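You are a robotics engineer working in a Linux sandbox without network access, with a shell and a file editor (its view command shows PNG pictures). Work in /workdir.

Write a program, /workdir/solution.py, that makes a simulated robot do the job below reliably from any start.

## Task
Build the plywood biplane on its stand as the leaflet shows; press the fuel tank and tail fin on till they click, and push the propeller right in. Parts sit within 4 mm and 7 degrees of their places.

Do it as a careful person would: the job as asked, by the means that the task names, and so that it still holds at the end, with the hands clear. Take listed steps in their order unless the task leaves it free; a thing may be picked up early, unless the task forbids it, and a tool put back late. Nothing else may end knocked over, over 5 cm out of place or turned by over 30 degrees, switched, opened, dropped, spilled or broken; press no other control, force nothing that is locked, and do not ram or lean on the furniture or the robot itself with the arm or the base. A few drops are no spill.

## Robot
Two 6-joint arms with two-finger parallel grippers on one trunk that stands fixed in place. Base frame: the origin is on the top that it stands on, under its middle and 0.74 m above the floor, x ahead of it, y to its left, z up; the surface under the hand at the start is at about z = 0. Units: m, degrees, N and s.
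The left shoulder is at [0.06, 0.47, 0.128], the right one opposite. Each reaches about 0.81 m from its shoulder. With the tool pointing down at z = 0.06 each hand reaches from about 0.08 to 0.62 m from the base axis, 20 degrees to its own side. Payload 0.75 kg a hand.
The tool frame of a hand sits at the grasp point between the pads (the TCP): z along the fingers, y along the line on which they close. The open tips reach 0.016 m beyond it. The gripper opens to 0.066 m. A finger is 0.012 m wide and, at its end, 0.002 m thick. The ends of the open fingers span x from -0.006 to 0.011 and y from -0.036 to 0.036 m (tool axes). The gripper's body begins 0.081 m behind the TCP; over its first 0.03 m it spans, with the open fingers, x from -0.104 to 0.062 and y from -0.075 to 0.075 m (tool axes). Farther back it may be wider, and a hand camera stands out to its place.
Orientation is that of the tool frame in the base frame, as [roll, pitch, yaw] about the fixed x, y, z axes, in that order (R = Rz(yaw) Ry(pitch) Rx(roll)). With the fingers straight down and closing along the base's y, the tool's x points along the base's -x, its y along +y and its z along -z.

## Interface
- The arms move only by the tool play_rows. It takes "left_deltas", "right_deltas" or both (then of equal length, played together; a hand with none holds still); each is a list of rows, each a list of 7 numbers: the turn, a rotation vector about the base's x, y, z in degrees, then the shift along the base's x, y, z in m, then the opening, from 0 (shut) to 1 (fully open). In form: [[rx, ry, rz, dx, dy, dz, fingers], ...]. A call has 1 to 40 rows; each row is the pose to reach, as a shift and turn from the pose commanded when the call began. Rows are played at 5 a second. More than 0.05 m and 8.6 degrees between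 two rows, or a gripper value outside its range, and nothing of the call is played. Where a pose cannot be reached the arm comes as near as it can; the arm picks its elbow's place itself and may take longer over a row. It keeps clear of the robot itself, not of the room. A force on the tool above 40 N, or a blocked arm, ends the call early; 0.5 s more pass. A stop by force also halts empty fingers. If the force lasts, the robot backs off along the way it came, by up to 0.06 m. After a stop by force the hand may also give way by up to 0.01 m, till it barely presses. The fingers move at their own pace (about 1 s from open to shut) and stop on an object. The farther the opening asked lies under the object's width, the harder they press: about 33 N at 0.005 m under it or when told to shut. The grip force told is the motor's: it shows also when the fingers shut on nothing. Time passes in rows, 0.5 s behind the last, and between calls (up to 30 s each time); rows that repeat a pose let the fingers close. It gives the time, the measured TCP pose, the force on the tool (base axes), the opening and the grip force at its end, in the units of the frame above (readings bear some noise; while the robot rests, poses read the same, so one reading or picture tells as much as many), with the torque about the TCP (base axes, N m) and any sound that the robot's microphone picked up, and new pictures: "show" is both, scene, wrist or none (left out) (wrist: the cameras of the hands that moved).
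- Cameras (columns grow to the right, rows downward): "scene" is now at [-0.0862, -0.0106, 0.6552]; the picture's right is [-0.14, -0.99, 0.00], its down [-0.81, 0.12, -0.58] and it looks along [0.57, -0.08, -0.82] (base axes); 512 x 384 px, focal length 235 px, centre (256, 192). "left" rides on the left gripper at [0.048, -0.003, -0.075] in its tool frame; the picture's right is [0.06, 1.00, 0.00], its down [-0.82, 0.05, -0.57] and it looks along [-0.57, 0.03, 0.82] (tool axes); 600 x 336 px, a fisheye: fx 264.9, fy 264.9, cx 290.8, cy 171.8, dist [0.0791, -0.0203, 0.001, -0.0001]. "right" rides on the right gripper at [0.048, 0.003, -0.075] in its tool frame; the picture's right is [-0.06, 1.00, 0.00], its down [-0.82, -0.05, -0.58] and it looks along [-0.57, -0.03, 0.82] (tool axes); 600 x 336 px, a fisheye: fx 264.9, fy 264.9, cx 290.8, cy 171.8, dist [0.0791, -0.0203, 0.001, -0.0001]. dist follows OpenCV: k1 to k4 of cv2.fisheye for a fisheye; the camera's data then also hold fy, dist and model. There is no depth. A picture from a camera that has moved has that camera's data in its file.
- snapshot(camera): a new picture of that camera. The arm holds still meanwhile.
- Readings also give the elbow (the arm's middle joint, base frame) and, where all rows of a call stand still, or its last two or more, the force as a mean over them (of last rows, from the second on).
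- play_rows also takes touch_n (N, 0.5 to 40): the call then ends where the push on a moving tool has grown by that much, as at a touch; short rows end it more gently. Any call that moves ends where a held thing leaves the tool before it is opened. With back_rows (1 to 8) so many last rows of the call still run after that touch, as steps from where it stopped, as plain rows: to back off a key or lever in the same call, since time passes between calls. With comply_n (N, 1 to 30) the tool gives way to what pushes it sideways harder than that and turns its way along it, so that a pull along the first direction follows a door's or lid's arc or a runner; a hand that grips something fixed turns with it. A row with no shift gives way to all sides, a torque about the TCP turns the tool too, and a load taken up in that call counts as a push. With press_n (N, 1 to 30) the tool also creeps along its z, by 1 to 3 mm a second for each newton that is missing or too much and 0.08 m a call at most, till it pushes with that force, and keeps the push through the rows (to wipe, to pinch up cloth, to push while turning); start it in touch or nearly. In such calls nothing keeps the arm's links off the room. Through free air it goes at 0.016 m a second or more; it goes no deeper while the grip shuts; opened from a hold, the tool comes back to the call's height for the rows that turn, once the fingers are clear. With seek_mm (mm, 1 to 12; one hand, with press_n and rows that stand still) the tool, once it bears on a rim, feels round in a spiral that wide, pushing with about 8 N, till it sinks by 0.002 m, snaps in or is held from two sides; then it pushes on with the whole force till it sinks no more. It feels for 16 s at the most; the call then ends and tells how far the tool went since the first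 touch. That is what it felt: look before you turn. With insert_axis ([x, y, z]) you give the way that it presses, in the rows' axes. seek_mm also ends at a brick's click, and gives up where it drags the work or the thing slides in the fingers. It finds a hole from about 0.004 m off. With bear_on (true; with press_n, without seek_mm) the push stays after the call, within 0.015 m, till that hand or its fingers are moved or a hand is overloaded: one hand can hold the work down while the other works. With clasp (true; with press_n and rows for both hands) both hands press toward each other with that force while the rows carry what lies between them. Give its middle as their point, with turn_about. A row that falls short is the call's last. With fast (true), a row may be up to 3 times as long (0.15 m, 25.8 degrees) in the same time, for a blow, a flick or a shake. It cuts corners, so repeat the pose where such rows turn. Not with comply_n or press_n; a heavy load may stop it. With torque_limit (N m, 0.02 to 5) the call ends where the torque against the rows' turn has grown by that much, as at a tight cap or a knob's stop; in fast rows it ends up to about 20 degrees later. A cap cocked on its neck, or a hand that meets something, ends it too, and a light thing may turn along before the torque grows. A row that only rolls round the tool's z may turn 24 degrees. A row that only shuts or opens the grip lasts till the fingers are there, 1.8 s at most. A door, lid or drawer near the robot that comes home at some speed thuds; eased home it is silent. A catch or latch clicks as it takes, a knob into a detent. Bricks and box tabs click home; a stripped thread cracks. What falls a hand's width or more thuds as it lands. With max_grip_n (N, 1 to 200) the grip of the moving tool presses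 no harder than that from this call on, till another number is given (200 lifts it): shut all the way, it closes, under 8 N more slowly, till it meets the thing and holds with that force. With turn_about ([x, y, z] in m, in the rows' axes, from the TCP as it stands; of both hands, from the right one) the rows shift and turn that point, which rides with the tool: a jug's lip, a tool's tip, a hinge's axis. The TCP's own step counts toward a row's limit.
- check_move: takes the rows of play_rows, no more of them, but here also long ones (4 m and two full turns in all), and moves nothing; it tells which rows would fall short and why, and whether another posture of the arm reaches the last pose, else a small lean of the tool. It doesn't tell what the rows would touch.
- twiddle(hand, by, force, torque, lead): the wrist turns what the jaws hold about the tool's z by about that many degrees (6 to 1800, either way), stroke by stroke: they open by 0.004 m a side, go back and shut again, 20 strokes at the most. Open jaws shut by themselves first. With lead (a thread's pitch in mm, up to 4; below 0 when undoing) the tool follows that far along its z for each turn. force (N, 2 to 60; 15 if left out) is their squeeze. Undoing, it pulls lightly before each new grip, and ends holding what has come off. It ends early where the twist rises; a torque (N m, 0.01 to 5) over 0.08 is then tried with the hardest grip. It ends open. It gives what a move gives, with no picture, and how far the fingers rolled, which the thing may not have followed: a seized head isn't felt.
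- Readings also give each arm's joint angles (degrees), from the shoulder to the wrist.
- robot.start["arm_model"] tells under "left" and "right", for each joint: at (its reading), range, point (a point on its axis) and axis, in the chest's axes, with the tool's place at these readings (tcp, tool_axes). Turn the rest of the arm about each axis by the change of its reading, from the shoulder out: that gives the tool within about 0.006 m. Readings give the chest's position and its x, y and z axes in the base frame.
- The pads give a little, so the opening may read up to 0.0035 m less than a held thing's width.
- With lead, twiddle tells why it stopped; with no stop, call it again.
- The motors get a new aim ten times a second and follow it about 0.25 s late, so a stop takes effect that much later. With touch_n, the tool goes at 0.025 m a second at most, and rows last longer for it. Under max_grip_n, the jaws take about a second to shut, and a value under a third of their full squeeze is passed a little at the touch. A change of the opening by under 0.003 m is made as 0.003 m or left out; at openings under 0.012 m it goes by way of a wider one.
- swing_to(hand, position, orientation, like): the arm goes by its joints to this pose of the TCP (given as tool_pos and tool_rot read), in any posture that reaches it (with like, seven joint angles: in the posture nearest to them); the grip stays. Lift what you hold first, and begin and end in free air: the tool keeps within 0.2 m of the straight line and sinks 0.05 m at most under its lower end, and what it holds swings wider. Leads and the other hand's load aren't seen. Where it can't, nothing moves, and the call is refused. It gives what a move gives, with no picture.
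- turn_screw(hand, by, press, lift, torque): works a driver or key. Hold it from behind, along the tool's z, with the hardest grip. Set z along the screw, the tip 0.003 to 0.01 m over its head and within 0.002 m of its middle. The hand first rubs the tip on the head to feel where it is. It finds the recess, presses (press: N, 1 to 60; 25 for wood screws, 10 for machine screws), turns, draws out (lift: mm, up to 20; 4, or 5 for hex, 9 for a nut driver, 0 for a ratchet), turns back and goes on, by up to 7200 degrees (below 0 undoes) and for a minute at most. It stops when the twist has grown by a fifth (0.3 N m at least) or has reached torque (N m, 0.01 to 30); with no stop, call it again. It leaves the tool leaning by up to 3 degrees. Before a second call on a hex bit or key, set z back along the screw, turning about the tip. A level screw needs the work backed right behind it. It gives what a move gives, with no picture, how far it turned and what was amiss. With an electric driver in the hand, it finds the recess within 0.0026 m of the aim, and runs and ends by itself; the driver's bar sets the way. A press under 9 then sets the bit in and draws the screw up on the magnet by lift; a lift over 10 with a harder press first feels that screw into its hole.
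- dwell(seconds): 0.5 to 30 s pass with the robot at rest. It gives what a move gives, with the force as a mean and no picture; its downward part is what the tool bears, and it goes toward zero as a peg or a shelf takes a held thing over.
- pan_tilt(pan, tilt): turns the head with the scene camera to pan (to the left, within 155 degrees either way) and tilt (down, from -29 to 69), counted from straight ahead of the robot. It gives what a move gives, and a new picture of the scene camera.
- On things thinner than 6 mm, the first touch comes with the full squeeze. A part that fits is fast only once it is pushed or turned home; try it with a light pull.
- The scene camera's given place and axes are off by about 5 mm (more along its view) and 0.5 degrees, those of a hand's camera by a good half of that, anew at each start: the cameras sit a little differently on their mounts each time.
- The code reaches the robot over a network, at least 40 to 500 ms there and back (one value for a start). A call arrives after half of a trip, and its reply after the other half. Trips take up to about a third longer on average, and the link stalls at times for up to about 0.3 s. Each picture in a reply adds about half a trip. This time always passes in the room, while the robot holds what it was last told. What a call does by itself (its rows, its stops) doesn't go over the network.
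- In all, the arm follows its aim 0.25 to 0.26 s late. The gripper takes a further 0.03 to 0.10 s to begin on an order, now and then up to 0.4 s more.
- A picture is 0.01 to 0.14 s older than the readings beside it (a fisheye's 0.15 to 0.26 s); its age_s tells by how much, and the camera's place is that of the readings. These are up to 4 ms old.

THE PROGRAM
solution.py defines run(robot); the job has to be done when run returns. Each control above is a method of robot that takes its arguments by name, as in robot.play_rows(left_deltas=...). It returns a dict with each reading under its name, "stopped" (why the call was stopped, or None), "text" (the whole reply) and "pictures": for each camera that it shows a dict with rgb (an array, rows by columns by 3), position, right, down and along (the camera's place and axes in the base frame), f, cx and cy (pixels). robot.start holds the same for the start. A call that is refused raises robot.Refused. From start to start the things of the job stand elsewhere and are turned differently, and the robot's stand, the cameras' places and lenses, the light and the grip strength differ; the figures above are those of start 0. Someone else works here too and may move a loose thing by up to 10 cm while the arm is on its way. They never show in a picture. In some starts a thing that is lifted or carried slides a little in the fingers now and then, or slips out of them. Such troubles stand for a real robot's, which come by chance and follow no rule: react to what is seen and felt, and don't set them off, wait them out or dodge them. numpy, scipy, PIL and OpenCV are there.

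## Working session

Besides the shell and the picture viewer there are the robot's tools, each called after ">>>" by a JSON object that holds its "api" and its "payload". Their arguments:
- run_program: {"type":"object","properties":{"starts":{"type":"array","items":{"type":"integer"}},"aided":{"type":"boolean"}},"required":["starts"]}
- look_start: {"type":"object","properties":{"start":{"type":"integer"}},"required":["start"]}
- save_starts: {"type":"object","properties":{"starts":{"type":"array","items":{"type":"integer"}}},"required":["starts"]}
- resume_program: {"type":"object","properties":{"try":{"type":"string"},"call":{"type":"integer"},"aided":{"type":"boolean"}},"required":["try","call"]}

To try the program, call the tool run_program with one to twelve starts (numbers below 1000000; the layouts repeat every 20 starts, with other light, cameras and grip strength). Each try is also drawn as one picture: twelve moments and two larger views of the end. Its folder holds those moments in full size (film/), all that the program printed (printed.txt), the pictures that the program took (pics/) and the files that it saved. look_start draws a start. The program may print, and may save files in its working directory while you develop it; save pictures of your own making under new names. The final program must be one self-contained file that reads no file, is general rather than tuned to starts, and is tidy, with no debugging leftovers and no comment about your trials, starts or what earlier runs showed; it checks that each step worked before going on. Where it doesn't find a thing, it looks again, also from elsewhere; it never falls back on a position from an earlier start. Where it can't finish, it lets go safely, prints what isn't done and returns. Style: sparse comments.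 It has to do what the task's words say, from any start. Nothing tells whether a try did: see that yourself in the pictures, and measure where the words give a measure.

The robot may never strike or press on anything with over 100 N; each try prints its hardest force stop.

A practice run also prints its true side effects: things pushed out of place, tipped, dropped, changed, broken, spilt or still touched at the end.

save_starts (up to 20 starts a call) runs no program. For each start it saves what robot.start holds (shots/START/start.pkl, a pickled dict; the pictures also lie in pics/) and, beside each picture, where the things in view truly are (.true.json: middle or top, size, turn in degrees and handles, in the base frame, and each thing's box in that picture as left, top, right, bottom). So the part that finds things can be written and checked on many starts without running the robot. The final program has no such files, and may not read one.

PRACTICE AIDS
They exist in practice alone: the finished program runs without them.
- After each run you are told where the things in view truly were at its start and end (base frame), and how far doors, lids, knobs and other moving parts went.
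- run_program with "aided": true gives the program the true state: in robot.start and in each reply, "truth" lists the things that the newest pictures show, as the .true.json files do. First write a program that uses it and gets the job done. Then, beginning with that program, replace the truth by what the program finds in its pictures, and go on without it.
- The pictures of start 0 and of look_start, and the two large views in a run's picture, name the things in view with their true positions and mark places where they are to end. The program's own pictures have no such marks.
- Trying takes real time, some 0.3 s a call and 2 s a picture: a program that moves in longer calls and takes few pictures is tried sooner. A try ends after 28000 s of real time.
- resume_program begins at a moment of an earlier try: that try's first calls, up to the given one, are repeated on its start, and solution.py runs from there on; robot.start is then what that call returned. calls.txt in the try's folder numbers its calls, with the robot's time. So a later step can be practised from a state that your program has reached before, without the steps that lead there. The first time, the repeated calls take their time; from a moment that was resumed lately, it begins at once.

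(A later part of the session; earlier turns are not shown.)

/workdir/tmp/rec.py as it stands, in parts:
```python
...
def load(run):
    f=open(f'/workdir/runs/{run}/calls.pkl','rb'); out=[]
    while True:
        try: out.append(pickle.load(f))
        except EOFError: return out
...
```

View /workdir/runs/069_start453/film.png

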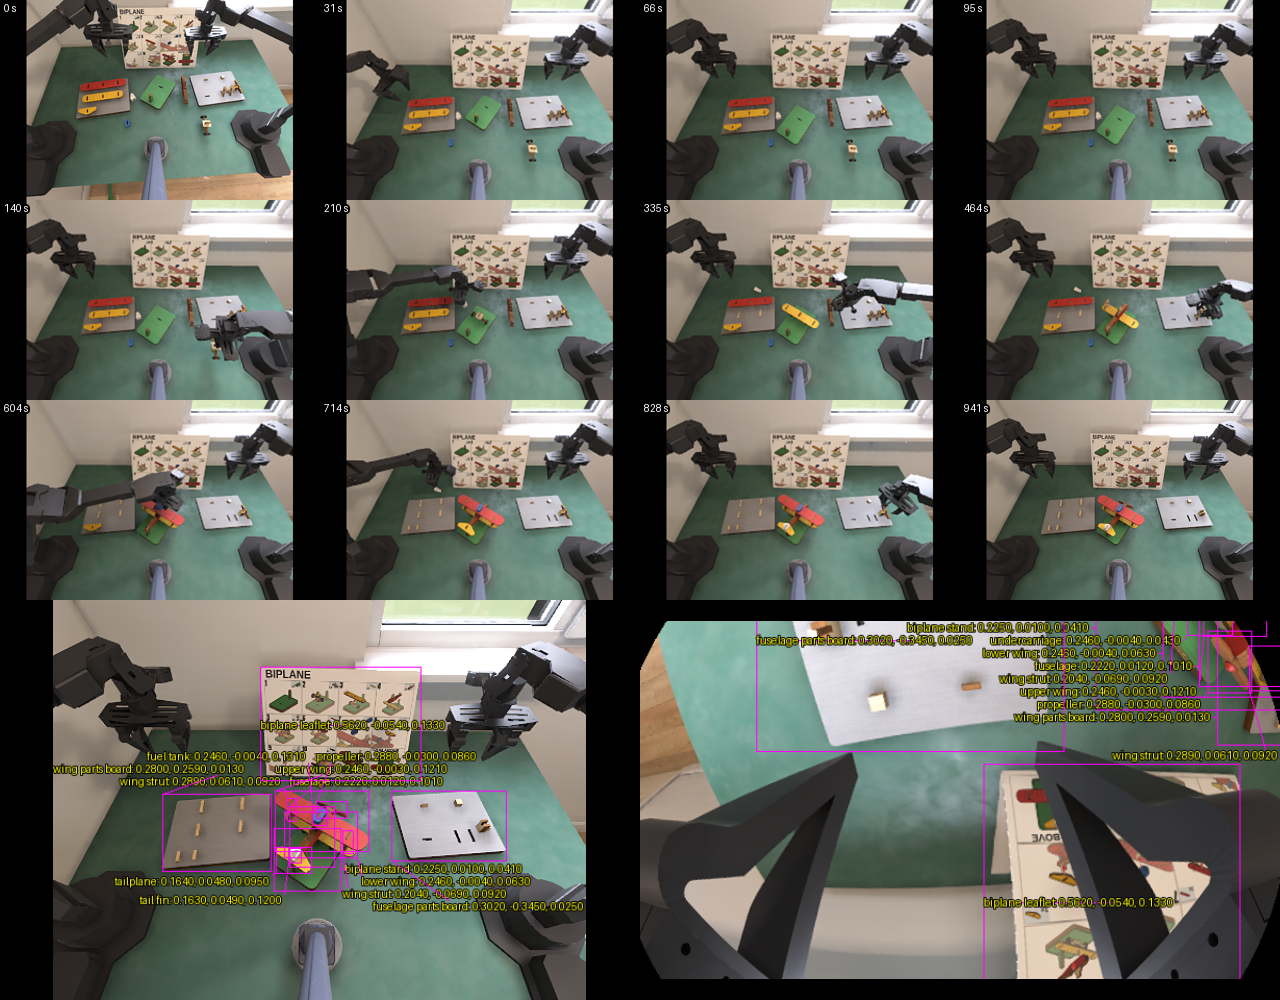

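```bash
cd /workdir; sed -n 1,70p runs/069_start453/calls.txt | tr '\n' ';'; echo; ls runs/069_start453/pics | head -60 | tr '\n' ' '; ls runs/069_start453/pics | wc -l
```

```text
1 2.8 s swing_to;2 2.9 s snapshot;3 4.8 s play_rows;4 4.8 s snapshot;5 6.6 s play_rows;6 6.7 s snapshot;7 7.7 s swing_to;8 7.8 s snapshot;9 9.7 s play_rows;10 9.7 s snapshot;11 11.7 s play_rows;12 11.7 s snapshot;13 15.2 s play_rows;14 17.7 s play_rows;15 18.9 s pan_tilt;16 22.4 s play_rows;17 22.4 s snapshot;18 25.8 s play_rows;19 30.9 s play_rows;20 30.9 s snapshot;21 36.3 s play_rows;22 39.6 s play_rows;23 39.7 s snapshot;24 43.3 s play_rows;25 44.4 s pan_tilt;26 49.1 s play_rows;27 49.2 s snapshot;28 55.2 s play_rows;29 60.4 s play_rows;30 60.5 s snapshot;31 65.7 s play_rows;32 66.8 s pan_tilt;33 70.8 s play_rows;34 70.8 s snapshot;35 74.8 s play_rows;36 79.0 s play_rows;37 79.1 s snapshot;38 83.4 s play_rows;39 84.5 s pan_tilt;40 89.5 s play_rows;41 89.5 s snapshot;42 94.9 s play_rows;43 99.7 s play_rows;44 99.7 s snapshot;45 104.8 s play_rows;46 105.8 s pan_tilt;47 109.6 s play_rows;48 109.6 s snapshot;49 113.6 s play_rows;50 117.9 s play_rows;51 117.9 s snapshot;52 122.6 s play_rows;53 122.7 s snapshot;54 125.2 s play_rows;55 128.2 s play_rows;56 128.3 s snapshot;57 130.9 s play_rows;58 130.9 s snapshot;59 134.7 s play_rows;60 136.3 s play_rows;61 137.4 s play_rows;62 140.2 s play_rows;63 140.2 s snapshot;64 144.0 s play_rows;65 144.0 s snapshot;66 146.5 s play_rows;67 146.5 s snapshot;68 149.6 s play_rows;69 149.6 s snapshot;70 152.7 s play_rows;
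000_left.json 000_left.png 000_right.json 000_right.png 000_scene.json 000_scene.png 002_left.json 002_left.png 004_left.json 004_left.png 007_left.json 007_left.png 009_right.json 009_right.png 011_right.json 011_right.png 014_right.json 014_right.png 018_scene.json 018_scene.png 020_right.json 020_right.png 025_left.json 025_left.png 029_right.json 029_right.png 032_scene.json 032_scene.png 034_right.json 034_right.png 039_left.json 039_left.png 042_scene.json 042_scene.png 044_right.json 044_right.png 048_left.json 048_left.png 051_scene.json 051_scene.png 054_right.json 054_right.png 058_left.json 058_left.png 061_scene.json 061_scene.png 063_left.json 063_left.png 067_right.json 067_right.png 070_right.json 070_right.png 073_right.json 073_right.png 076_right.json 076_right.png 082_right.json 082_right.png 084_right.json 084_right.png 326
```

```bash
cd /workdir; sed -n 1735,2130p solution.py
```

```text
    def search_at(self, thing, point, visited):
        try:
            arm = self.go_and_see(np.array([point + .01 * Z]), .21, visited)
            return self.recognise(thing, self.rig.look(arm), visited)
        except Trouble:
            thing.found = False
            return False


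# ---------------------------------------------------------------- the job

LOOSENESS = spread(np.array([.2, .2, .3]), np.array([.5, 1.1, .6]))


class Fitting:
    """Joins a held part to its bearer: one corner of the joint goes in first and feels for the walls.

    A stage is the corner's place (x, y and height in mm from the joint's entry), the tilt and the push (N).
    """

    def __init__(self, job, arm, thing, corner):
        self.job, self.rig, self.arm, self.thing, self.part, self.corner = job, job.rig, arm, thing, PARTS[thing.name], corner
        self.axes, self.tip = self.part.mouth[:3, :3], apply(self.part.mouth, np.r_[corner * self.part.size / 2, 0])
        self.inward, self.depth = corner * (1 if self.part.male else -1), self.part.depth / MM
        self.stage, self.entered, self.fixed, self.grasp = np.r_[self.place(), 0, 0, 0, 0], False, None, thing.T
        # The stand slides under a firm push from the front, and the lower wing dips under a strut.
        self.firmness, self.give = (.35, 20 * DEG) if thing is job.propeller else (1, 10 * DEG)
        self.lean, self.dip = (1.25 if corner[0] * thing.place[0, 3] > 0 else .8, 1.5) if thing in job.struts else (1, 0)

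    def tool(self, stage):
        goal = self.job.goal(self.thing, self.entered) if self.fixed is None else self.fixed
        shift = self.axes @ (stage[:3] * MM + self.part.depth * Z)
        return goal @ pose(p=shift) @ tilted(self.part, self.corner, stage[3] * self.lean) @ inv(self.thing.T)

    def place(self):
        return ((apply(inv(self.job.goal(self.thing)) @ self.thing.pose(), self.tip) - self.tip) @ self.axes - self.part.depth * Z) / MM

    def go(self, place, tilt, push=(0, 0, 0), rows=8, tail=4):
        stage = np.r_[place, tilt, push]
        stages = np.linspace(self.stage, stage, rows + 1)[1:]
        pushes = self.firmness * stages[:, 4:] @ (self.job.goal(self.thing)[:3, :3] @ self.axes).T
        self.rig.follow(self.arm, [self.tool(s) for s in stages], apply(self.thing.T, self.tip), pushes, tail)
        self.stage = stage

    def line(self):
        """The x and y along which the part slides. Seen from above, the shaft may seem too high or low while it is in its hole."""
        return self.place()[:2] * (self.thing is self.job.propeller)

    def drift(self):
        """How far the bearer has already given way in the direction in which the corner feels."""
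        nominal = inv(self.job.goal(self.thing)) @ self.job.stand.pose() @ self.thing.place
        return (self.tip - apply(nominal, self.tip)) @ self.axes[:, :2] @ self.inward / MM

    def push(self, force, rows=8, tail=4):
        self.go(np.r_[self.line(), -self.depth], 0, -force * Z, rows, tail)

    def look(self, touched=True):
        bearer = self.job.bearer(self.thing)
        self.job.watch(self.arm, self.thing, touched, bearer)
        if not bearer.seen and self.job.backing(self.job.stand) < .5:
            raise Trouble('the %s is not where it should be' % bearer.name)
        if norm(between(self.grasp, self.thing.T)[3:]) > self.give:
            raise Trouble('the %s has turned in the fingers' % self.thing.name)
        place = self.place()
        self.thing.sunk = -place[2] > .4 * self.depth and abs(place[:2]).max() < 4
        return place

    def astray(self):
        """Whether the propeller's shaft is beside the hole, or is prising the nose up."""
        return self.thing is self.job.propeller and (abs(self.place()[:2]).max() > 5 or self.job.askew())

    def hover(self):
        rig, arm, aside = self.rig, self.arm, -2.6 * self.inward
        self.stage = np.r_[aside, 14, 1, 0, 0, 0]
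        if norm(self.place()) > 40:
            rig.travel(arm, self.tool(self.stage + [0, 0, 20, 0, 0, 0, 0]))
            self.look(False)
        rig.glide(arm, self.tool(self.stage), tail=4)
        self.look(False)
        self.stage[2] = 4
        for _ in range(3):
            rig.settle(arm, self.tool(self.stage), MM, apply(self.thing.T, self.tip), 1)
            if abs(self.look(False)[:2] - aside).max() < 1.3:
                break

    def enter(self):
        self.hover()
        if self.dip:
            self.fixed = self.job.goal(self.thing)
        self.go(np.r_[self.stage[:2], -.5 - self.dip], 1, -2 * Z)
        beyond, (likely, sure) = np.full(2, .6), (2, 2) if self.thing is self.job.propeller else (2.3, 3.4)
        for rows in (12, 6, 6, 6):
            self.go(np.r_[beyond * self.inward, -1 - self.dip], 1, np.r_[.2 * self.inward, -2], rows)
            place = self.look()
            short = -place[:2] * self.inward
            if -place[2] > (likely if short.max() < .7 else sure) or short.min() < -2 or self.job.askew():
                break
            beyond += np.clip(short + .8, 0, 2)
        self.stage[:3], self.fixed = place, None
        return -place[2] > (0 if abs(place[:2]).max() < 1.15 else likely - .1) and not self.astray()

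    def slide(self):
        self.go(np.r_[(self.stage[:2] + self.line()) / 2, self.stage[2] - .5], 0, np.r_[.1 * self.inward, -2], rows=10)
        height = self.look()[2] + self.depth
        self.entered = True
        if self.thing is self.job.upper_wing and height < self.depth - 1:
            # Lifted clear, the struts stand upright again.
            self.go([0, 0, 10 - self.depth], 0, rows=5, tail=8)
            self.look()
            self.go([0, 0, 5 - self.depth], 0, -Z, rows=6, tail=6)
            return self.look()[2] + self.depth < 9
        for force in (2.5,) if self.dip else (2.5, 4, 6):
            if height < (3.3 if self.thing.name in SNAPPING else 1) or height > self.depth - 1 or self.astray():
                break
            self.stage[2] = height - self.depth
            self.push(force, 6 + int(height), 6)
            height = self.look()[2] + self.depth
        return height < (10 if self.thing is self.job.propeller else min(4, self.depth / 2))

    def withdraw(self):
        """Draws the part out; if its bearer comes along, puts both back."""
        self.thing.sunk = False
        self.go(np.r_[self.line(), 10], 0, rows=10 - int(self.place()[2]) // 2)
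        if self.look()[2] > .7:
            return True
        self.entered = True
        self.push(2.5, 20, 6)
        return False

    def finish(self):
        job, thing = self.job, self.thing
        if thing.name in SNAPPING and self.place()[2] + self.depth < 5 and not job.askew():
            for force in (11, 17):
                if not job.clicked(thing):
                    self.push(force)
            self.push(1)
        if thing is job.propeller:
            self.push(2.5)
        else:
            self.rig.glide(self.arm, self.arm.pose(), tail=6)
        job.leave(thing)
        job.release(self.arm)
        job.watch(self.arm, thing, True, job.bearer(thing))


class Job(Finder):
    def __init__(self, robot):
        super().__init__(Rig(robot))
        self.done, self.tried, self.attempt = [], [], 0
        _, self.lower_wing, self.fuselage, *self.struts, self.upper_wing, self.tank, _, self.fin, self.propeller = self.parts
        self.stand.place = pose()
        for thing in self.parts:
            thing.place, thing.clicks, thing.misses = PARTS[thing.name].place.copy(), np.inf, 0
            thing.stuck = thing.sunk = False
        self.struts[1].place[0, 3] *= -1

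    def bearer(self, thing):
        return next(t for t in [self.stand] + self.parts if t.name == PARTS[thing.name].on)

    def goal(self, thing, upright=False):
        """Where a part belongs: on its bearer as that stands, or as it would stand if nothing tilted it."""
        bearer = self.lower_wing if upright and thing is self.upper_wing else self.bearer(thing)
        T = bearer.pose()
        if upright and bearer is not self.stand:
            mouth = PARTS[bearer.name].mouth
            G = self.goal(bearer, True) @ mouth
            T = G @ pose(rz(rotvec((inv(G) @ T @ mouth)[:3, :3])[2])) @ inv(mouth)
        return T @ inv(bearer.place) @ thing.place

    def planner(self, thing):
        return Planner(self.rig, thing, self.goal(thing))

    def foresee(self, thing, shift=0 * Z):
        """A planner for the time when the parts before this one are in their places."""
        k, S = self.parts.index(thing), shifted(self.stand.pose(), shift)
        obstacles = self.world.bodies(*self.parts[:k + 1], *self.rig.arms) + [(p.shape, S @ p.place) for p in self.parts[:k]]
        return Planner(self.rig, thing, S @ thing.place, obstacles)

    def misfit(self, thing):
        """How far a part's joint is aside, short of home and turned; the propeller's spin is told apart."""
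        mouth = PARTS[thing.name].mouth
        d = between(pose(), inv(self.goal(thing) @ mouth) @ thing.pose() @ mouth)
        return norm(d[:2]), d[2], norm(d[3:5] if thing is self.propeller else d[3:]), abs(d[5])

    def offset(self, thing, point=None):
        """How far a point of a part, its middle if none is given, is from its place, in the stand's axes."""
        point = thing.shape.mid if point is None else point
        return apply(inv(self.stand.pose()) @ thing.pose(), point) - apply(thing.place, point)

    def askew(self):
        """Whether the fuselage is lifted in its joint, or its tail swung to the edge of the post."""
        tail, joint = self.offset(self.fuselage, np.array([(0, 68, 20), (0, -29, 0)]) * MM)
        return self.tank in self.done and (abs(tail[0]) > 7.5 * MM or joint[2] > 3.3 * MM)

    def joined(self, thing):
        aside, short, turned, _ = self.misfit(thing)
        return aside < 4 * MM and -4 * MM < short < PARTS[thing.name].depth - MM and turned < 12 * DEG

    def home(self, thing, tolerance, angle=5 * DEG):
        return thing.seen and self.joined(thing) and self.misfit(thing)[1] < tolerance and self.misfit(thing)[2] < angle

    @staticmethod
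    def leans(thing, angle):
        return thing.pose()[2, 2] < np.cos(angle)

    def clicked(self, thing):
        return thing.name in SNAPPING and self.rig.clicks > thing.clicks

    def shaken(self):
        self.stand.loosen(spread(np.array([1, 1, .01]), np.array([.02, .02, .5])))
        for thing in self.done:
            thing.relax(inv(thing.parent.place) @ thing.place, LOOSENESS, .7)

    def watch(self, arm, thing, touched=False, *others):
        """Looks at a part in the hand, or about to be, and at the model."""
        if touched:
            self.shaken()
        if thing is arm.held:
            if arm.empty():
                raise Trouble('the %s has slipped out' % thing.name)
            thing.loosen(spread(.3, .6) if touched else spread(.1, .2), arm.pose() @ pose(p=PAD))
        self.rig.look(arm, thing, self.stand, *others)
        if not thing.seen:
            raise Trouble('the %s is not where it should be' % thing.name)

    # ------------------------------------------------------------ handling

    @staticmethod
    def hold(arm):
        """The grip that a hand truly has."""
        return Grip(inv(arm.held.T), arm.grip.width, arm.grip.cost)

    def reach(self, arm, thing, grip, where):
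        """Puts the open fingers round a part; where() gives its pose as each look corrects it."""
        rig = self.rig
        self.tried.append((arm, grip))
        if thing.parent not in rig.arms:
            rig.park(rig.other(arm))
        rig.fingers(arm, grip.opening)
        rig.travel(arm, backed(where() @ grip.T, .05))
        self.watch(arm, thing)
        rig.glide(arm, backed(where() @ grip.T, .024), tail=4)
        self.watch(arm, thing)
        rig.settle(arm, where() @ grip.T if thing.parent else grounded(thing.name, where(), grip, 0), 1.2 * MM, tries=2)

    def take(self, arm, thing, grip):
        self.reach(arm, thing, grip, thing.pose)
        self.rig.fingers(arm, 0)
        if abs(arm.width + 1.5 * MM - grip.width) > (3.5 + grip.askew / 4) * MM:
            thing.found = thing.parent is not None or self.attempt % 2 == 0
            raise Trouble('the fingers did not close on the %s' % thing.name)
        thing.attach(arm)
        thing.loosen(*thing.doubt())
        thing.loosen(spread(1.5, 2 + X * grip.askew * .6), arm.pose() @ pose(p=PAD))
        arm.held, arm.grip, thing.stuck, thing.sunk = thing, grip, False, False
        self.world.constrain(about(-apply(thing.pose() @ grip.T, PAD))[:3].T.dot(arm.pose()[:3, 1])[None] @ (thing.jacobian() - arm.jacobian()),
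                             -apply(thing.T @ grip.T, PAD)[1:2], np.eye(1) * (.4 * MM) ** 2)

    def choose(self, thing, to_fit=True):
        """The arm and grip to pick a part up with. One that lies in a corner, or is missed again and again, is dragged out first."""
        loose = thing.parent is None and apply(thing.pose(), thing.shape.corners)[:, 2].min() < .035
        thing.misses += 1
        if loose and thing.misses % 4 == 0:
            self.drag(thing)
        for tight in (False, False, True):
            planner = self.planner(thing)
            picks = planner.picks(tight, self.tried)
            if picks:
                plan = to_fit and planner.plan(picks)[1]
                return plan[0][:2] if plan else picks[0][1:]
            if loose and not tight:
                self.drag(thing)
        pinches = planner.pinches()
        if not pinches:
            raise Trouble('no way to pick the %s up' % thing.name)
        return pinches[self.attempt % len(pinches)]

    def drag(self, thing):
        """Slides and turns a loose part to where there is more room round it, if there is such a place."""
        T, planner, skin = thing.pose(), self.planner(thing), thing.shape.skin
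        others, length = planner.obstacles + FIXTURES, np.ptp(skin, axis=0).argmax()
        thirds = np.array_split(skin[skin[:, length].argsort()], 3)

        def room(way, limit, up=0., bodies=others + GUARDS):
            return gap([(thing.shape, shifted(nudged(T, way), up * Z))], bodies, limit)

        def cramp(way):
            beside = sum(min(shape.nearest(apply(inv(B) @ nudged(T, way), third), .04) for shape, B in others + GUARDS) for third in thirds)
            return .15 * norm(way * [1, 1, 1, .1, .1, .1]) - min(beside, room(way, .1, .06), room(way, .1, .12))

        ways = [np.zeros(6)] + [np.r_[rz(heading * DEG) @ X * distance, spin * DEG * Z]
                                for heading in range(0, 360, 20) for distance in (.02, .05, .08) for spin in (0, -7, 7)]
        pinches, least = planner.pinches(), room(ways[0], .004, 0, others) - 3.5 * MM
        for way in itertools.takewhile(np.any, sorted(ways, key=cramp)):
            if all(room(share * way, .004, 0, others) >= least for share in np.linspace(0, 1, 10)):
                if self.tow(planner, pinches, way) if pinches else self.rake(thing, unit(T[:3, length] * [1, 1, 0]), way):
                    thing.found = False
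                    return self.search_at(thing, apply(nudged(T, way), thing.shape.mid), []) or self.search(thing)

    def tow(self, planner, pinches, way):
        """Slides a part along in one of these rough grips, if a hand can go that way."""
        rig, thing, T = self.rig, planner.thing, planner.thing.pose()
        for arm, grip in pinches:
            path = [shifted(nudged(T, share * way) @ grip.T, 2 * MM * Z) for share in np.linspace(0, 1, 6)]
            if strain(arm, path) < np.inf and planner.cramp(arm, path, grip.opening, MM) < np.inf:
                self.reach(arm, thing, grip, thing.pose)
                rig.fingers(arm, 0)
                rig.glide(arm, shifted(nudged(T, way) @ inv(T) @ arm.pose(), 2 * MM * Z))
                self.release(arm)
                return True
        return False

    def rake(self, thing, axis, way):
        """Slides a part along under the fingertips, open along the axis, if a hand can go that way."""
        T, width = thing.pose(), 24 * MM
        top = np.r_[thing.centre()[:2], apply(T, thing.shape.corners)[:, 2].max()]
        arm, tool, tip = self.poking(top, [axis], width, nudged(T, way) @ inv(T))

        def target(height=0., share=0.):
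            return shifted(nudged(thing.pose(), share * way) @ inv(T) @ tool, height * Z)

        if arm:
            self.approach(arm, thing, target, tip, width)
            rows = range(40)
            path = [target(0, share) for share in np.interp(rows, (7, 32), (0, 1))]
            self.rig.follow(arm, path, tip, np.outer(np.interp(rows, (0, 7, 35, 39), (0, 4, 4, 0)), -Z), 0)
            self.rig.glide(arm, target(.03, 1))
        return bool(arm)

    def pick(self, thing, to_fit=True):
        arm, grip = self.choose(thing, to_fit)
        self.take(arm, thing, grip)
        self.retreat(arm)
        self.watch(arm, thing)
        thing.misses = 0

    def release(self, arm):
        arm.held = None
        self.rig.fingers(arm, arm.width + 13 * MM)
        self.rig.glide(arm, backed(arm.pose(), .04))

    def way_up(self, arm):
        """Straight up, unless something overhangs what the hand holds."""
        others, load = self.world.bodies(arm, arm.held), (arm.held.shape, arm.held.T)

        def room(way, distances=(.005, .01, .02, .03, .04)):
            return min(self.rig.room(arm, ik(arm.side, shifted(arm.pose(), d * way)), others, .002, load=load) for d in distances)

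        slanted = [unit(rz(angle * DEG) @ X + rise * Z) for rise in (1, .3) for angle in range(0, 360, 45)]
        return Z if room(Z, (.018, .03, .04)) > -MM else max([Z] + slanted, key=room)

    def retreat(self, arm):
        """Draws a hand, with what it holds, back from what is near."""
        rig, thing = self.rig, arm.held
        if thing:
            off, out = self.offset(thing), PARTS[thing.name].out
            way = self.goal(thing)[:3, :3] @ out if norm(np.cross(off, out)) < .015 and abs(off @ out) < .03 else self.way_up(arm)
            return rig.glide(arm, shifted(arm.pose(), .04 * way))
        if arm.opening == 0 and arm.width > 2 * MM:
            rig.fingers(arm, arm.width + 13 * MM)
        if rig.room(arm, arm.q + arm.bias, self.world.bodies(arm), .02) < .015:
            rig.glide(arm, backed(arm.pose(), .04))

    def leave(self, thing):
        """Notes that a part is left on its joint, down which it may slide."""
        short, part = self.misfit(thing)[1], PARTS[thing.name]
        thing.attach(self.bearer(thing))
        thing.T = shifted(thing.T, -max(short, 0) / 2 * part.out * part.out[2] - min(short, 0) * part.out)
        thing.loosen(spread(.4 + Z * (1 + abs(short) / MM / 2), 1.5 + Z * 5 * (thing is self.propeller)), thing.pose() @ part.mouth)

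    def put_down(self, arm):
        """Lays a held part on a free spot of the table, turned so that it can be fitted from there."""
        rig, thing, options = self.rig, arm.held, []
        others, R, planner = self.world.bodies(arm, thing), thing.pose()[:3, :3], self.foresee(thing)
        shunned = np.array([apply(self.stand.pose(), self.upper_wing.place[:3, 3]), *SHOULDER.values()])[:, :2]

        def effort(T):
            crowding = 40 * np.maximum([.18, .24, .24] - norm(shunned - apply(T, thing.shape.mid)[:2], axis=1), 0).sum()
            return strain(arm, [T @ inv(thing.T)]) + 2 * (T @ inv(thing.T))[2, 2] + crowding + 2 * norm(between(thing.pose(), T)[:3])

        def free(T, margin):
            return (effort(T) < np.inf and gap([(thing.shape, T)], others + FIXTURES, margin) >= margin
                    and rig.room(arm, ik(arm.side, T @ inv(thing.T)), others, .002, arm.width + .013) > 0)

        def prospect(T):
            planner.start = T
            return min(planner.plan(planner.picks(False))[0], 20)

        for margin in (.04, .015):
            for up, yaw in itertools.product([*rests(thing.name), R[2]], range(0, 360, 30)) if not options else ():
                level = rz(yaw * DEG) @ upright(R @ up) @ R
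                heights = thing.shape.corners @ level[2]
                risk = 100 * np.ptp(heights) + 20 * (np.ptp(heights) > .04 or all(up @ rest < .99 for rest in rests(thing.name)))
                spots = [pose(level, (x, y, 2 * MM - heights.min())) for x in np.arange(.12, .46, .055) for y in np.arange(-.33, .34, .055)]
                options += [(effort(T) + risk, T) for T in itertools.islice((T for T in sorted(spots, key=effort) if free(T, margin)), 1)]
```

```bash
cd /workdir; python3 - <<'E'
import json,glob,cv2,numpy as np
d='runs/069_start453/pics/'
for f in sorted(glob.glob(d+'0[0-6]*.json')):
    j=json.load(open(f)); print(f.split('/')[-1], np.round(j.get('position'),3), j.get('t'))
ims=[cv2.imread(d+n+'_scene.png') for n in ('018','032','042','051')]
cv2.imwrite('tmp/o.png',np.vstack([np.hstack(ims[:2]),np.hstack(ims[2:])]))
E
grep -n "" runs/069_start453/calls.txt | grep -i -v "play_rows$\|snapshot$\|pan_tilt$\|swing_to$" | head
```

```text
000_left.json [0.281 0.131 0.334] None
000_right.json [ 0.314 -0.208  0.293] None
000_scene.json [-0.095 -0.004  0.646] None
002_left.json [0.281 0.131 0.335] None
004_left.json [0.281 0.131 0.335] None
007_left.json [0.281 0.131 0.335] None
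009_right.json [ 0.314 -0.208  0.293] None
011_right.json [ 0.314 -0.208  0.293] None
014_right.json [ 0.314 -0.208  0.293] None
018_scene.json [-0.086  0.     0.655] None
020_right.json [ 0.15  -0.364  0.218] None
025_left.json [0.318 0.409 0.216] None
029_right.json [ 0.188 -0.131  0.226] None
032_scene.json [-0.086  0.     0.655] None
034_right.json [ 0.109 -0.373  0.181] None
039_left.json [ 0.094 -0.1    0.148] None
042_scene.json [-0.086  0.     0.655] None
044_right.json [ 0.203 -0.234  0.181] None
048_left.json [ 0.254 -0.012  0.158] None
051_scene.json [-0.086  0.     0.655] None
054_right.json [0.084 0.025 0.184] None
058_left.json [0.107 0.204 0.115] None
061_scene.json [-0.086  0.     0.655] None
063_left.json [0.184 0.199 0.183] None
067_right.json [0.234 0.033 0.126] None
380:380 768.3 s dwell
```

View /workdir/tmp/o.png

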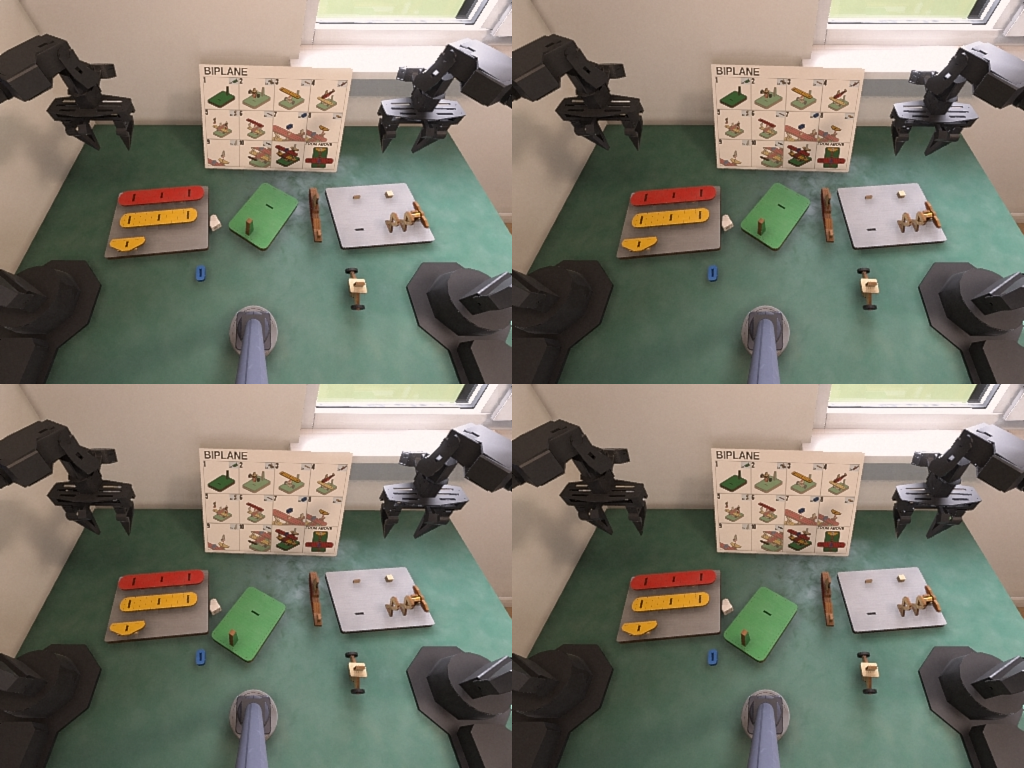

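```bash
cd /workdir; sed -n 366,395p runs/069_start453/calls.txt | tr '\n' ';'; echo; ls runs/069_start453/pics/*.png | sed 's/.*\///' | tail -45 | tr '\n' ' '; sed -n 2130,2520p solution.py
```

```text
366 745.5 s play_rows;367 745.5 s snapshot;368 748.2 s play_rows;369 748.3 s snapshot;370 751.0 s play_rows;371 751.0 s snapshot;372 753.7 s play_rows;373 753.8 s snapshot;374 757.3 s play_rows;375 757.4 s snapshot;376 761.3 s play_rows;377 761.3 s snapshot;378 764.5 s play_rows;379 766.7 s play_rows;380 768.3 s dwell;381 769.0 s swing_to;382 771.0 s play_rows;383 772.3 s play_rows;384 774.9 s play_rows;385 782.6 s play_rows;386 783.6 s pan_tilt;387 787.8 s play_rows;388 789.7 s play_rows;389 789.8 s snapshot;390 792.6 s play_rows;391 792.7 s snapshot;392 794.7 s play_rows;393 797.1 s play_rows;394 797.1 s snapshot;395 800.2 s play_rows;
371_left.png 373_left.png 375_left.png 378_left.png 381_left.png 383_left.png 385_left.png 387_left.png 391_left.png 394_left.png 398_left.png 400_left.png 405_left.png 407_left.png 409_left.png 411_left.png 414_left.png 416_left.png 418_left.png 421_left.png 423_left.png 425_left.png 434_scene.png 437_left.png 439_left.png 442_left.png 453_left.png 458_right.png 461_right.png 463_right.png 469_right.png 471_right.png 473_right.png 475_right.png 477_right.png 481_right.png 483_right.png 485_right.png 487_right.png 491_right.png 494_right.png 497_left.png 501_right.png 503_right.png 505_right.png                 options += [(effort(T) + risk, T) for T in itertools.islice((T for T in sorted(spots, key=effort) if free(T, margin)), 1)]
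        if not options:
            raise Trouble('no place to lay the %s down' % thing.name)
        T = min(sorted(options, key=lambda o: o[0])[:10], key=lambda o: o[0] + prospect(o[1]))[1] @ inv(thing.T)
        rig.travel(arm, shifted(T, .03 * Z))
        rig.glide(arm, T, tail=6)
        thing.attach(None)
        thing.loosen(spread(3, 5))
        self.release(arm)

    def move_aside(self, thing):
        if thing.parent not in self.rig.arms:
            self.locate(thing)
            self.pick(thing, False)
        self.put_down(thing.parent)
        self.locate(thing)

    def make_room(self, margin):
        """Moves loose parts aside that the growing model would put out of reach if it came nearer by the margin."""
        for thing in self.parts[len(self.done) + 1:]:
            way = (thing.centre() - self.stand.centre()) * [1, 1, 0]
            if thing.found and thing.parent is None and norm(way) < .25 and not self.foresee(thing, margin * unit(way)).picks(False):
                self.venture(self.move_aside, thing)

    def fetch(self, thing):
        """Gets a part into the hand that can fit it."""
        rig = self.rig
        for _ in range(5):
            if thing.parent not in rig.arms:
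                self.pick(thing)
            giver = thing.parent
            plan = self.planner(thing).plan([(0, giver, self.hold(giver))])[1]
            if not plan:
                self.move_aside(thing)
            elif len(plan) == 1:
                return giver
            else:
                arm, grip, meeting = plan[1]
                rig.travel(giver, meeting @ inv(thing.T))
                self.watch(giver, thing)
                self.take(arm, thing, grip)
                rig.glide(giver, giver.pose(), tail=6)
                self.release(giver)
                rig.park(giver)
                self.watch(arm, thing)
        raise Trouble('no grip to fit the %s with' % thing.name)

    # ------------------------------------------------------------ building

    def seat(self, arm, thing):
        thing.attach(arm, inv(self.planner(thing).best_seating(arm, self.hold(arm))[1]))
        used = []
        for _ in range(5):
            corners = self.planner(thing).corners(arm, self.hold(arm), self.goal(thing))
            if not corners or self.askew():
                break
            fittings = [(cost + 20 * used.count(tuple(corner)), Fitting(self, arm, thing, corner)) for cost, corner in corners]
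            fitting = min(fittings, key=lambda f: f[0] + max(f[1].drift() - 2.5, 0))[1]
            used.append(tuple(fitting.corner))
            if fitting.enter() and fitting.slide() or not fitting.withdraw():
                return fitting.finish()
        raise Trouble('the %s does not go on' % thing.name)

    def poking(self, point, axes, width, move=pose()):
        """An arm, and a pose in which its fingertips, open along one of the axes, can press down on a point and move on from there."""
        options, obstacles, steps = [], self.world.bodies(self.propeller, *self.rig.arms), (pose(p=.004 * Z), pose(p=.03 * Z), shifted(move, .004 * Z))
        for arm, axis, sign, lean in itertools.product(self.rig.arms, axes, (1, -1), range(-45, 46, 15)):
            approach = turn(axis * lean * DEG) @ -Z
            R = np.c_[np.cross(axis * sign, approach), axis * sign, approach]
            tip = np.array([4 - 4.9 * np.sign(round(R[2, 0], 2)), 0, 16]) * MM
            T = pose(R, point - R @ tip)
            options.append((strain(arm, [step @ T for step in steps]) + abs(lean) / 15, arm, T, tip))
        for cost, arm, T, tip in sorted(options, key=lambda o: o[0]):
            if cost < np.inf and all(self.rig.room(arm, ik(arm.side, step @ T), obstacles, .004, width) > .002 for step in steps):
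                return arm, T, tip
        return None, None, None

    def approach(self, arm, thing, target, tip, width):
        """Brings the fingertips to rest just above their target on a part."""
        rig = self.rig
        rig.park(rig.other(arm))
        rig.travel(arm, target(.03))
        self.watch(arm, thing, True)
        rig.fingers(arm, width)
        rig.glide(arm, target(.008), tail=4)
        rig.look(arm, thing)
        rig.settle(arm, target(.003), MM, tip, 2)

    def press(self, thing, forces):
        """Presses a part down with the fingertips, harder each time, till it clicks."""
        rig, (point, axes, width) = self.rig, PARTS[thing.name].spot
        point, wide = np.array(point) * MM, width and max(width, 16) * MM
        arm, T, tip = self.poking(apply(thing.pose(), point), [self.stand.pose()[:3, :3] @ axis for axis in axes], wide)

        def target(height=0.):
            return shifted(T, apply(thing.pose(), point) - apply(T, tip) + height * Z)

        if not arm:
            raise Trouble('no way to press on the %s' % thing.name)
        self.approach(arm, thing, target, tip, wide)
        rig.fingers(arm, width * MM)
        for before, force in zip([0, *forces], forces):
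            rig.follow(arm, [target()] * 8, tip, np.outer(np.linspace(before, force, 8), -Z), 4)
            if self.clicked(thing):
                break
        rig.follow(arm, [target()] * 8, tip, np.outer(np.linspace(force, 0, 8), -Z), 0)
        rig.fingers(arm, wide)
        rig.glide(arm, target(.03))
        self.shaken()
        self.leave(thing)
        self.inspect(thing, self.bearer(thing))

    def bed_down(self, thing):
        if not self.home(thing, 1.5 * MM) or self.leans(thing, 5 * DEG):
            self.inspect(thing, self.bearer(thing))
        if thing.seen and self.joined(thing) and not self.home(thing, 1.5 * MM):
            self.press(thing, (6,))
        return self.home(thing, 2.3 * MM)

    def snap_on(self, thing):
        for forces in ((12, 19, 26), (22, 27)):
            if not self.clicked(thing) and thing.seen and self.joined(thing):
                if self.askew():
                    raise Trouble('the model is askew')
                self.press(thing, forces)
        if thing is self.tank and not self.clicked(thing) and self.home(thing, 2 * MM):
            # Right down without a click, it is upside down.
            thing.attach(thing.parent, PARTS['tank'].alike[1])
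        return self.clicked(thing)

    def secure(self, thing):
        """Presses a part on again if one has been heard to come undone."""
        if self.rig.clicks < len(SNAPPING):
            thing.clicks = self.rig.clicks
            self.inspect(thing, self.fuselage)
            self.press(thing, (12, 19, 26))

    def face(self, propeller):
        """Looks at the nose from the front; any touch may have spun the blades."""
        visited = []
        propeller.loosen(spread(0, 8 * Z), propeller.pose() @ PARTS['propeller'].mouth)
        while not visited or len(visited) < 3 and not propeller.seen:
            self.inspect(propeller, self.fuselage, visited=visited, side=-self.stand.pose()[:3, 1])

    def level_blades(self, propeller):
        """Lowers a fingertip on each blade till they stay level."""
        for _ in range(4):
            self.face(propeller)
            if not propeller.seen or self.misfit(propeller)[3] < 4 * DEG:
                break
            self.press(propeller, (.3,))

    def trim(self, propeller):
        """Levels the blades, and pushes the propeller in again if that has drawn it out."""
        for _ in range(3):
            self.venture(self.level_blades, propeller)
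            if self.home(propeller, 1.6 * MM, 7 * DEG):
                break
            self.done.remove(propeller)
            self.persist(self.fit, propeller)

    def push_in(self, thing):
        """Grips the propeller again where it sits till it is right in."""
        for tries_left in (2, 1, 0):
            self.face(thing)
            if not (tries_left and thing.seen and self.joined(thing)) or self.home(thing, 1.2 * MM):
                return self.home(thing, 2.3 * MM, 7 * DEG)
            arm, grip = self.choose(thing)
            self.take(arm, thing, grip)
            self.watch(arm, thing, True, self.fuselage)
            fitting = Fitting(self, arm, thing, CORNERS[0])
            self.rig.glide(arm, fitting.tool(fitting.stage), speed=.008)
            fitting.push(2.5)
            fitting.look()
            fitting.finish()

    def fit(self, thing):
        if thing.parent in self.rig.arms:
            self.regain(thing)
        if self.askew():
            self.true_up(self.fuselage)
        if not self.clicked(thing):
            if thing.parent not in self.rig.arms:
                self.locate(thing)
            if thing.parent is not self.bearer(thing) or thing.stuck or not self.joined(thing):
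                self.seat(self.fetch(thing), thing)
        if not (self.snap_on if thing.name in SNAPPING else self.push_in if thing is self.propeller else self.bed_down)(thing):
            thing.stuck = True
            raise Trouble('the %s is not home' % thing.name)
        thing.relax(inv(thing.parent.place) @ thing.place, LOOSENESS, .5)
        self.done.append(thing)

    def level(self, fuselage):
        """Presses the fuselage down if a strut has tipped the wing under it."""
        if abs((inv(self.stand.pose()) @ self.lower_wing.pose())[2, 0]) > np.sin(2.5 * DEG):
            self.press(fuselage, (6,))

    def centre(self, thing, among):
        """Nearly shuts the fingers, in one of these grips, round the place where a part belongs."""
        for _, arm, grip in self.planner(thing).picks(False, self.tried, among)[:1]:
            self.reach(arm, thing, grip, lambda: self.stand.pose() @ thing.place)
            self.rig.fingers(arm, grip.width + 1.2 * MM)
            self.release(arm)

    def reseat(self):
        """Lifts the model by its tank till the struts stand free, and lowers it squarely."""
        rig, tank = self.rig, self.tank
        arm, grip = self.choose(tank, False)
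        self.reach(arm, tank, grip, tank.pose)
        rig.fingers(arm, 0)
        T = self.stand.pose() @ tank.place @ inv(tank.pose()) @ arm.pose()
        rig.glide(arm, shifted(T, 8.5 * MM * Z), speed=.005, tail=10)
        rig.follow(arm, [shifted(T, h * MM * Z) for h in np.linspace(8, 0, 20)], pushes=np.outer(np.geomspace(.3, 3, 20), -Z))
        rig.glide(arm, arm.pose(), tail=6)
        self.release(arm)
        for thing in self.done:
            thing.relax(inv(thing.parent.place) @ thing.place, 2 * LOOSENESS, .3)

    def true_up(self, fuselage):
        """Sets the model square on its stand where the play of the joints has added up."""
        for tries_left in (5, 4, 3, 2, 1, 0):
            self.shaken()
            fuselage.loosen(spread(.5, 1))
            visited = []
            for _ in range(2):
                self.inspect(self.stand, fuselage, self.upper_wing, distance=.26, visited=visited)
            if tries_left and (self.askew() or max(norm(self.offset(self.tank)), *(abs(self.offset(t)[2]) for t in self.done)) > 2 * MM):
                self.reseat()
            elif not tries_left or self.fin not in self.done:
                break
            elif abs(self.offset(self.fin)[0]) > 2.2 * MM:
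                self.centre(self.fin, [grip for grip in grips('fin') if grip.width < 7 * MM])
            elif max(abs(self.offset(strut)[1]) for strut in self.struts) > 2.2 * MM:
                middle = [grip for grip in grips('upper wing') if norm(apply(grip.T, PAD)) < 2.5 * MM]
                self.centre(self.upper_wing, [Grip(shifted(grip.T, x * X), grip.width, 0) for grip in middle for x in (-.092, .092)])
            else:
                break

    def audit(self, thing):
        """Strikes a fitted part off the list if no look finds it in its place."""
        visited = []
        while not (self.home(thing, 3 * MM, 7 * DEG) and thing.fit.support > .6):
            if len(visited) == 3:
                return self.done.remove(thing)
            self.inspect(thing, self.bearer(thing), visited=visited)

    def take_stock(self):
        """Audits all fitted parts, and returns those that are gone from the model."""
        gone = []
        for thing in self.done[::-1]:
            self.persist(self.audit, thing)
            gone += [thing] * (thing not in self.done and not thing.seen)
        for thing in gone:
            thing.found = False
        return gone

    def add(self, thing):
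        """Fits the next part, with what has to be done before and after it."""
        if thing in self.struts and self.upper_wing in self.done:
            self.done.remove(self.upper_wing)
            self.persist(self.move_aside, self.upper_wing)
        if thing in (self.lower_wing, self.upper_wing):
            self.make_room(.015 * (thing is self.lower_wing))
        thing.clicks = self.rig.clicks
        self.persist(self.fit, thing)
        if thing in self.struts:
            self.venture(self.level, self.fuselage)
        if thing is self.fin and self.leans(thing, 2.5 * DEG):
            self.venture(self.true_up, self.fuselage)
        if thing in (*self.struts, self.upper_wing):
            for strut in [t for t in self.struts if t in self.done]:
                self.persist(self.audit, strut)

    def build(self):
        for _ in range(2 * len(self.parts)):
            thing = next((t for t in self.parts if t not in self.done), None)
            if thing is None:
                break
            try:
                self.add(thing)
            except Trouble:
                # A model that has fallen apart is built anew, unless parts of it have clicked together.
                self.persist(self.let_go, thing)
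                gone = self.take_stock()
                if not gone or self.rig.clicks:
                    raise
                for part in gone[::-1]:
                    self.persist(self.search, part, 3)
        if len(self.done) == len(self.parts):
            self.venture(self.true_up, self.fuselage)
            for thing in self.fin, self.tank:
                self.venture(self.secure, thing)
            self.trim(self.propeller)
        self.take_stock()

    # ------------------------------------------------------------ mishaps

    def persist(self, action, thing, attempts=10):
        self.tried = []
        for self.attempt in range(attempts):
            try:
                if self.attempt:
                    self.recover(thing)
                return action(thing)
            except (Trouble, self.rig.robot.Refused, ValueError, cv2.error) as trouble:
                print(trouble)
        raise Trouble('giving up on the %s' % thing.name)

    def venture(self, action, thing):
        """Tries a step that the job may do without."""
        try:
            self.persist(action, thing, 4)
        except Trouble:
            self.persist(self.let_go, thing)

    def recover(self, thing):
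        """Finds out what the hands still hold, and gets them clear."""
        rig = self.rig
        rig.call('dwell', seconds=1)
        for name in HOLDERS:
            self.furniture[name].loosen(*self.furniture[name].doubt())
        # A part that sits in its joint is let go of: pulling on it might lift the model.
        seated = self.clicked(thing) or thing.sunk and thing.parent in rig.arms
        holders = [arm for arm in rig.arms if arm.held and not arm.empty() and not seated]
        for arm in rig.arms:
            arm.held = thing if arm in holders and (arm is thing.parent or thing.parent not in holders) else None
            if arm.held and arm is not thing.parent:
                thing.attach(arm)
        freed = thing.parent in rig.arms and not holders
        if freed and (seated or self.joined(thing)):
            rig.glide(thing.parent, thing.parent.pose(), tail=6)
            self.leave(thing)
            if not self.joined(thing):
                thing.relax(inv(thing.parent.place) @ thing.place, 9 * LOOSENESS, 0)
        elif freed:
            self.lose(thing)
        for arm in sorted(rig.arms, key=lambda arm: arm.held is not None):
            if arm.held is None or rig.room(arm, arm.q + arm.bias, self.world.bodies(arm, thing), .03, load=(thing.shape, thing.T)) < .03:
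                self.retreat(arm)
        if holders or freed and thing.found:
            self.look_over()

    def lose(self, thing):
        """Notes that a part has dropped. Over its place, the upper wing may have come to lie on the struts."""
        aside, short, *_ = self.misfit(thing)
        thing.attach(None)
        thing.found = thing is self.upper_wing and aside < .05
        if thing.found:
            thing.T = shifted(thing.T, (PARTS[thing.name].depth - short) * Z)
            thing.loosen(spread(np.array([15, 15, 4]), 8))

    def regain(self, thing):
        """Sees how a part lies in the hand; if that isn't plain, or after several mishaps, lays it down."""
        arm = thing.parent
        thing.loosen(*thing.doubt())
        self.rig.look(arm, thing)
        if self.attempt % 3 == 0 or not thing.seen or thing.fit.support < .75:
            self.put_down(arm)

    def let_go(self, thing):
        if not self.attempt:
            self.recover(thing)
        if thing.parent in self.rig.arms:
            self.put_down(thing.parent)

    def wind_up(self):
        """Lays down what is still held and takes the hands away."""
        for thing in self.parts:
            if thing.parent in self.rig.arms:
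                with contextlib.suppress(Trouble):
                    self.persist(self.let_go, thing, 3)
        with contextlib.suppress(Trouble):
            self.persist(lambda _: self.clear_view(), self.propeller, 3)


def run(robot):
    job = Job(robot)
    try:
        job.persist(lambda _: job.survey(), job.parts[0], 3)
        job.build()
    except Trouble as trouble:
        print(trouble)
    job.wind_up()
    missing = [thing.name for thing in job.parts if thing not in job.done or norm(job.offset(thing)) > 4 * MM]
    missing += ['a click'] * (job.rig.clicks < len(SNAPPING))
    print('Not done: ' + ', '.join(missing) if missing else 'The biplane is built.')
```

```bash
cd /workdir; python3 - <<'E'
import json,glob,cv2,numpy as np
d='runs/069_start453/pics/'
names=['029_right','034_right','039_left','044_right','421_left','423_left','425_left','437_left']
ims=[]
for n in names:
    im=cv2.imread(d+n+'.png'); cv2.putText(im,n,(5,20),0,.7,(0,255,255),2); ims.append(im)
cv2.imwrite('tmp/o.png',np.vstack([np.hstack(ims[i:i+2]) for i in range(0,8,2)]))
E
```

```text
(no output)
```

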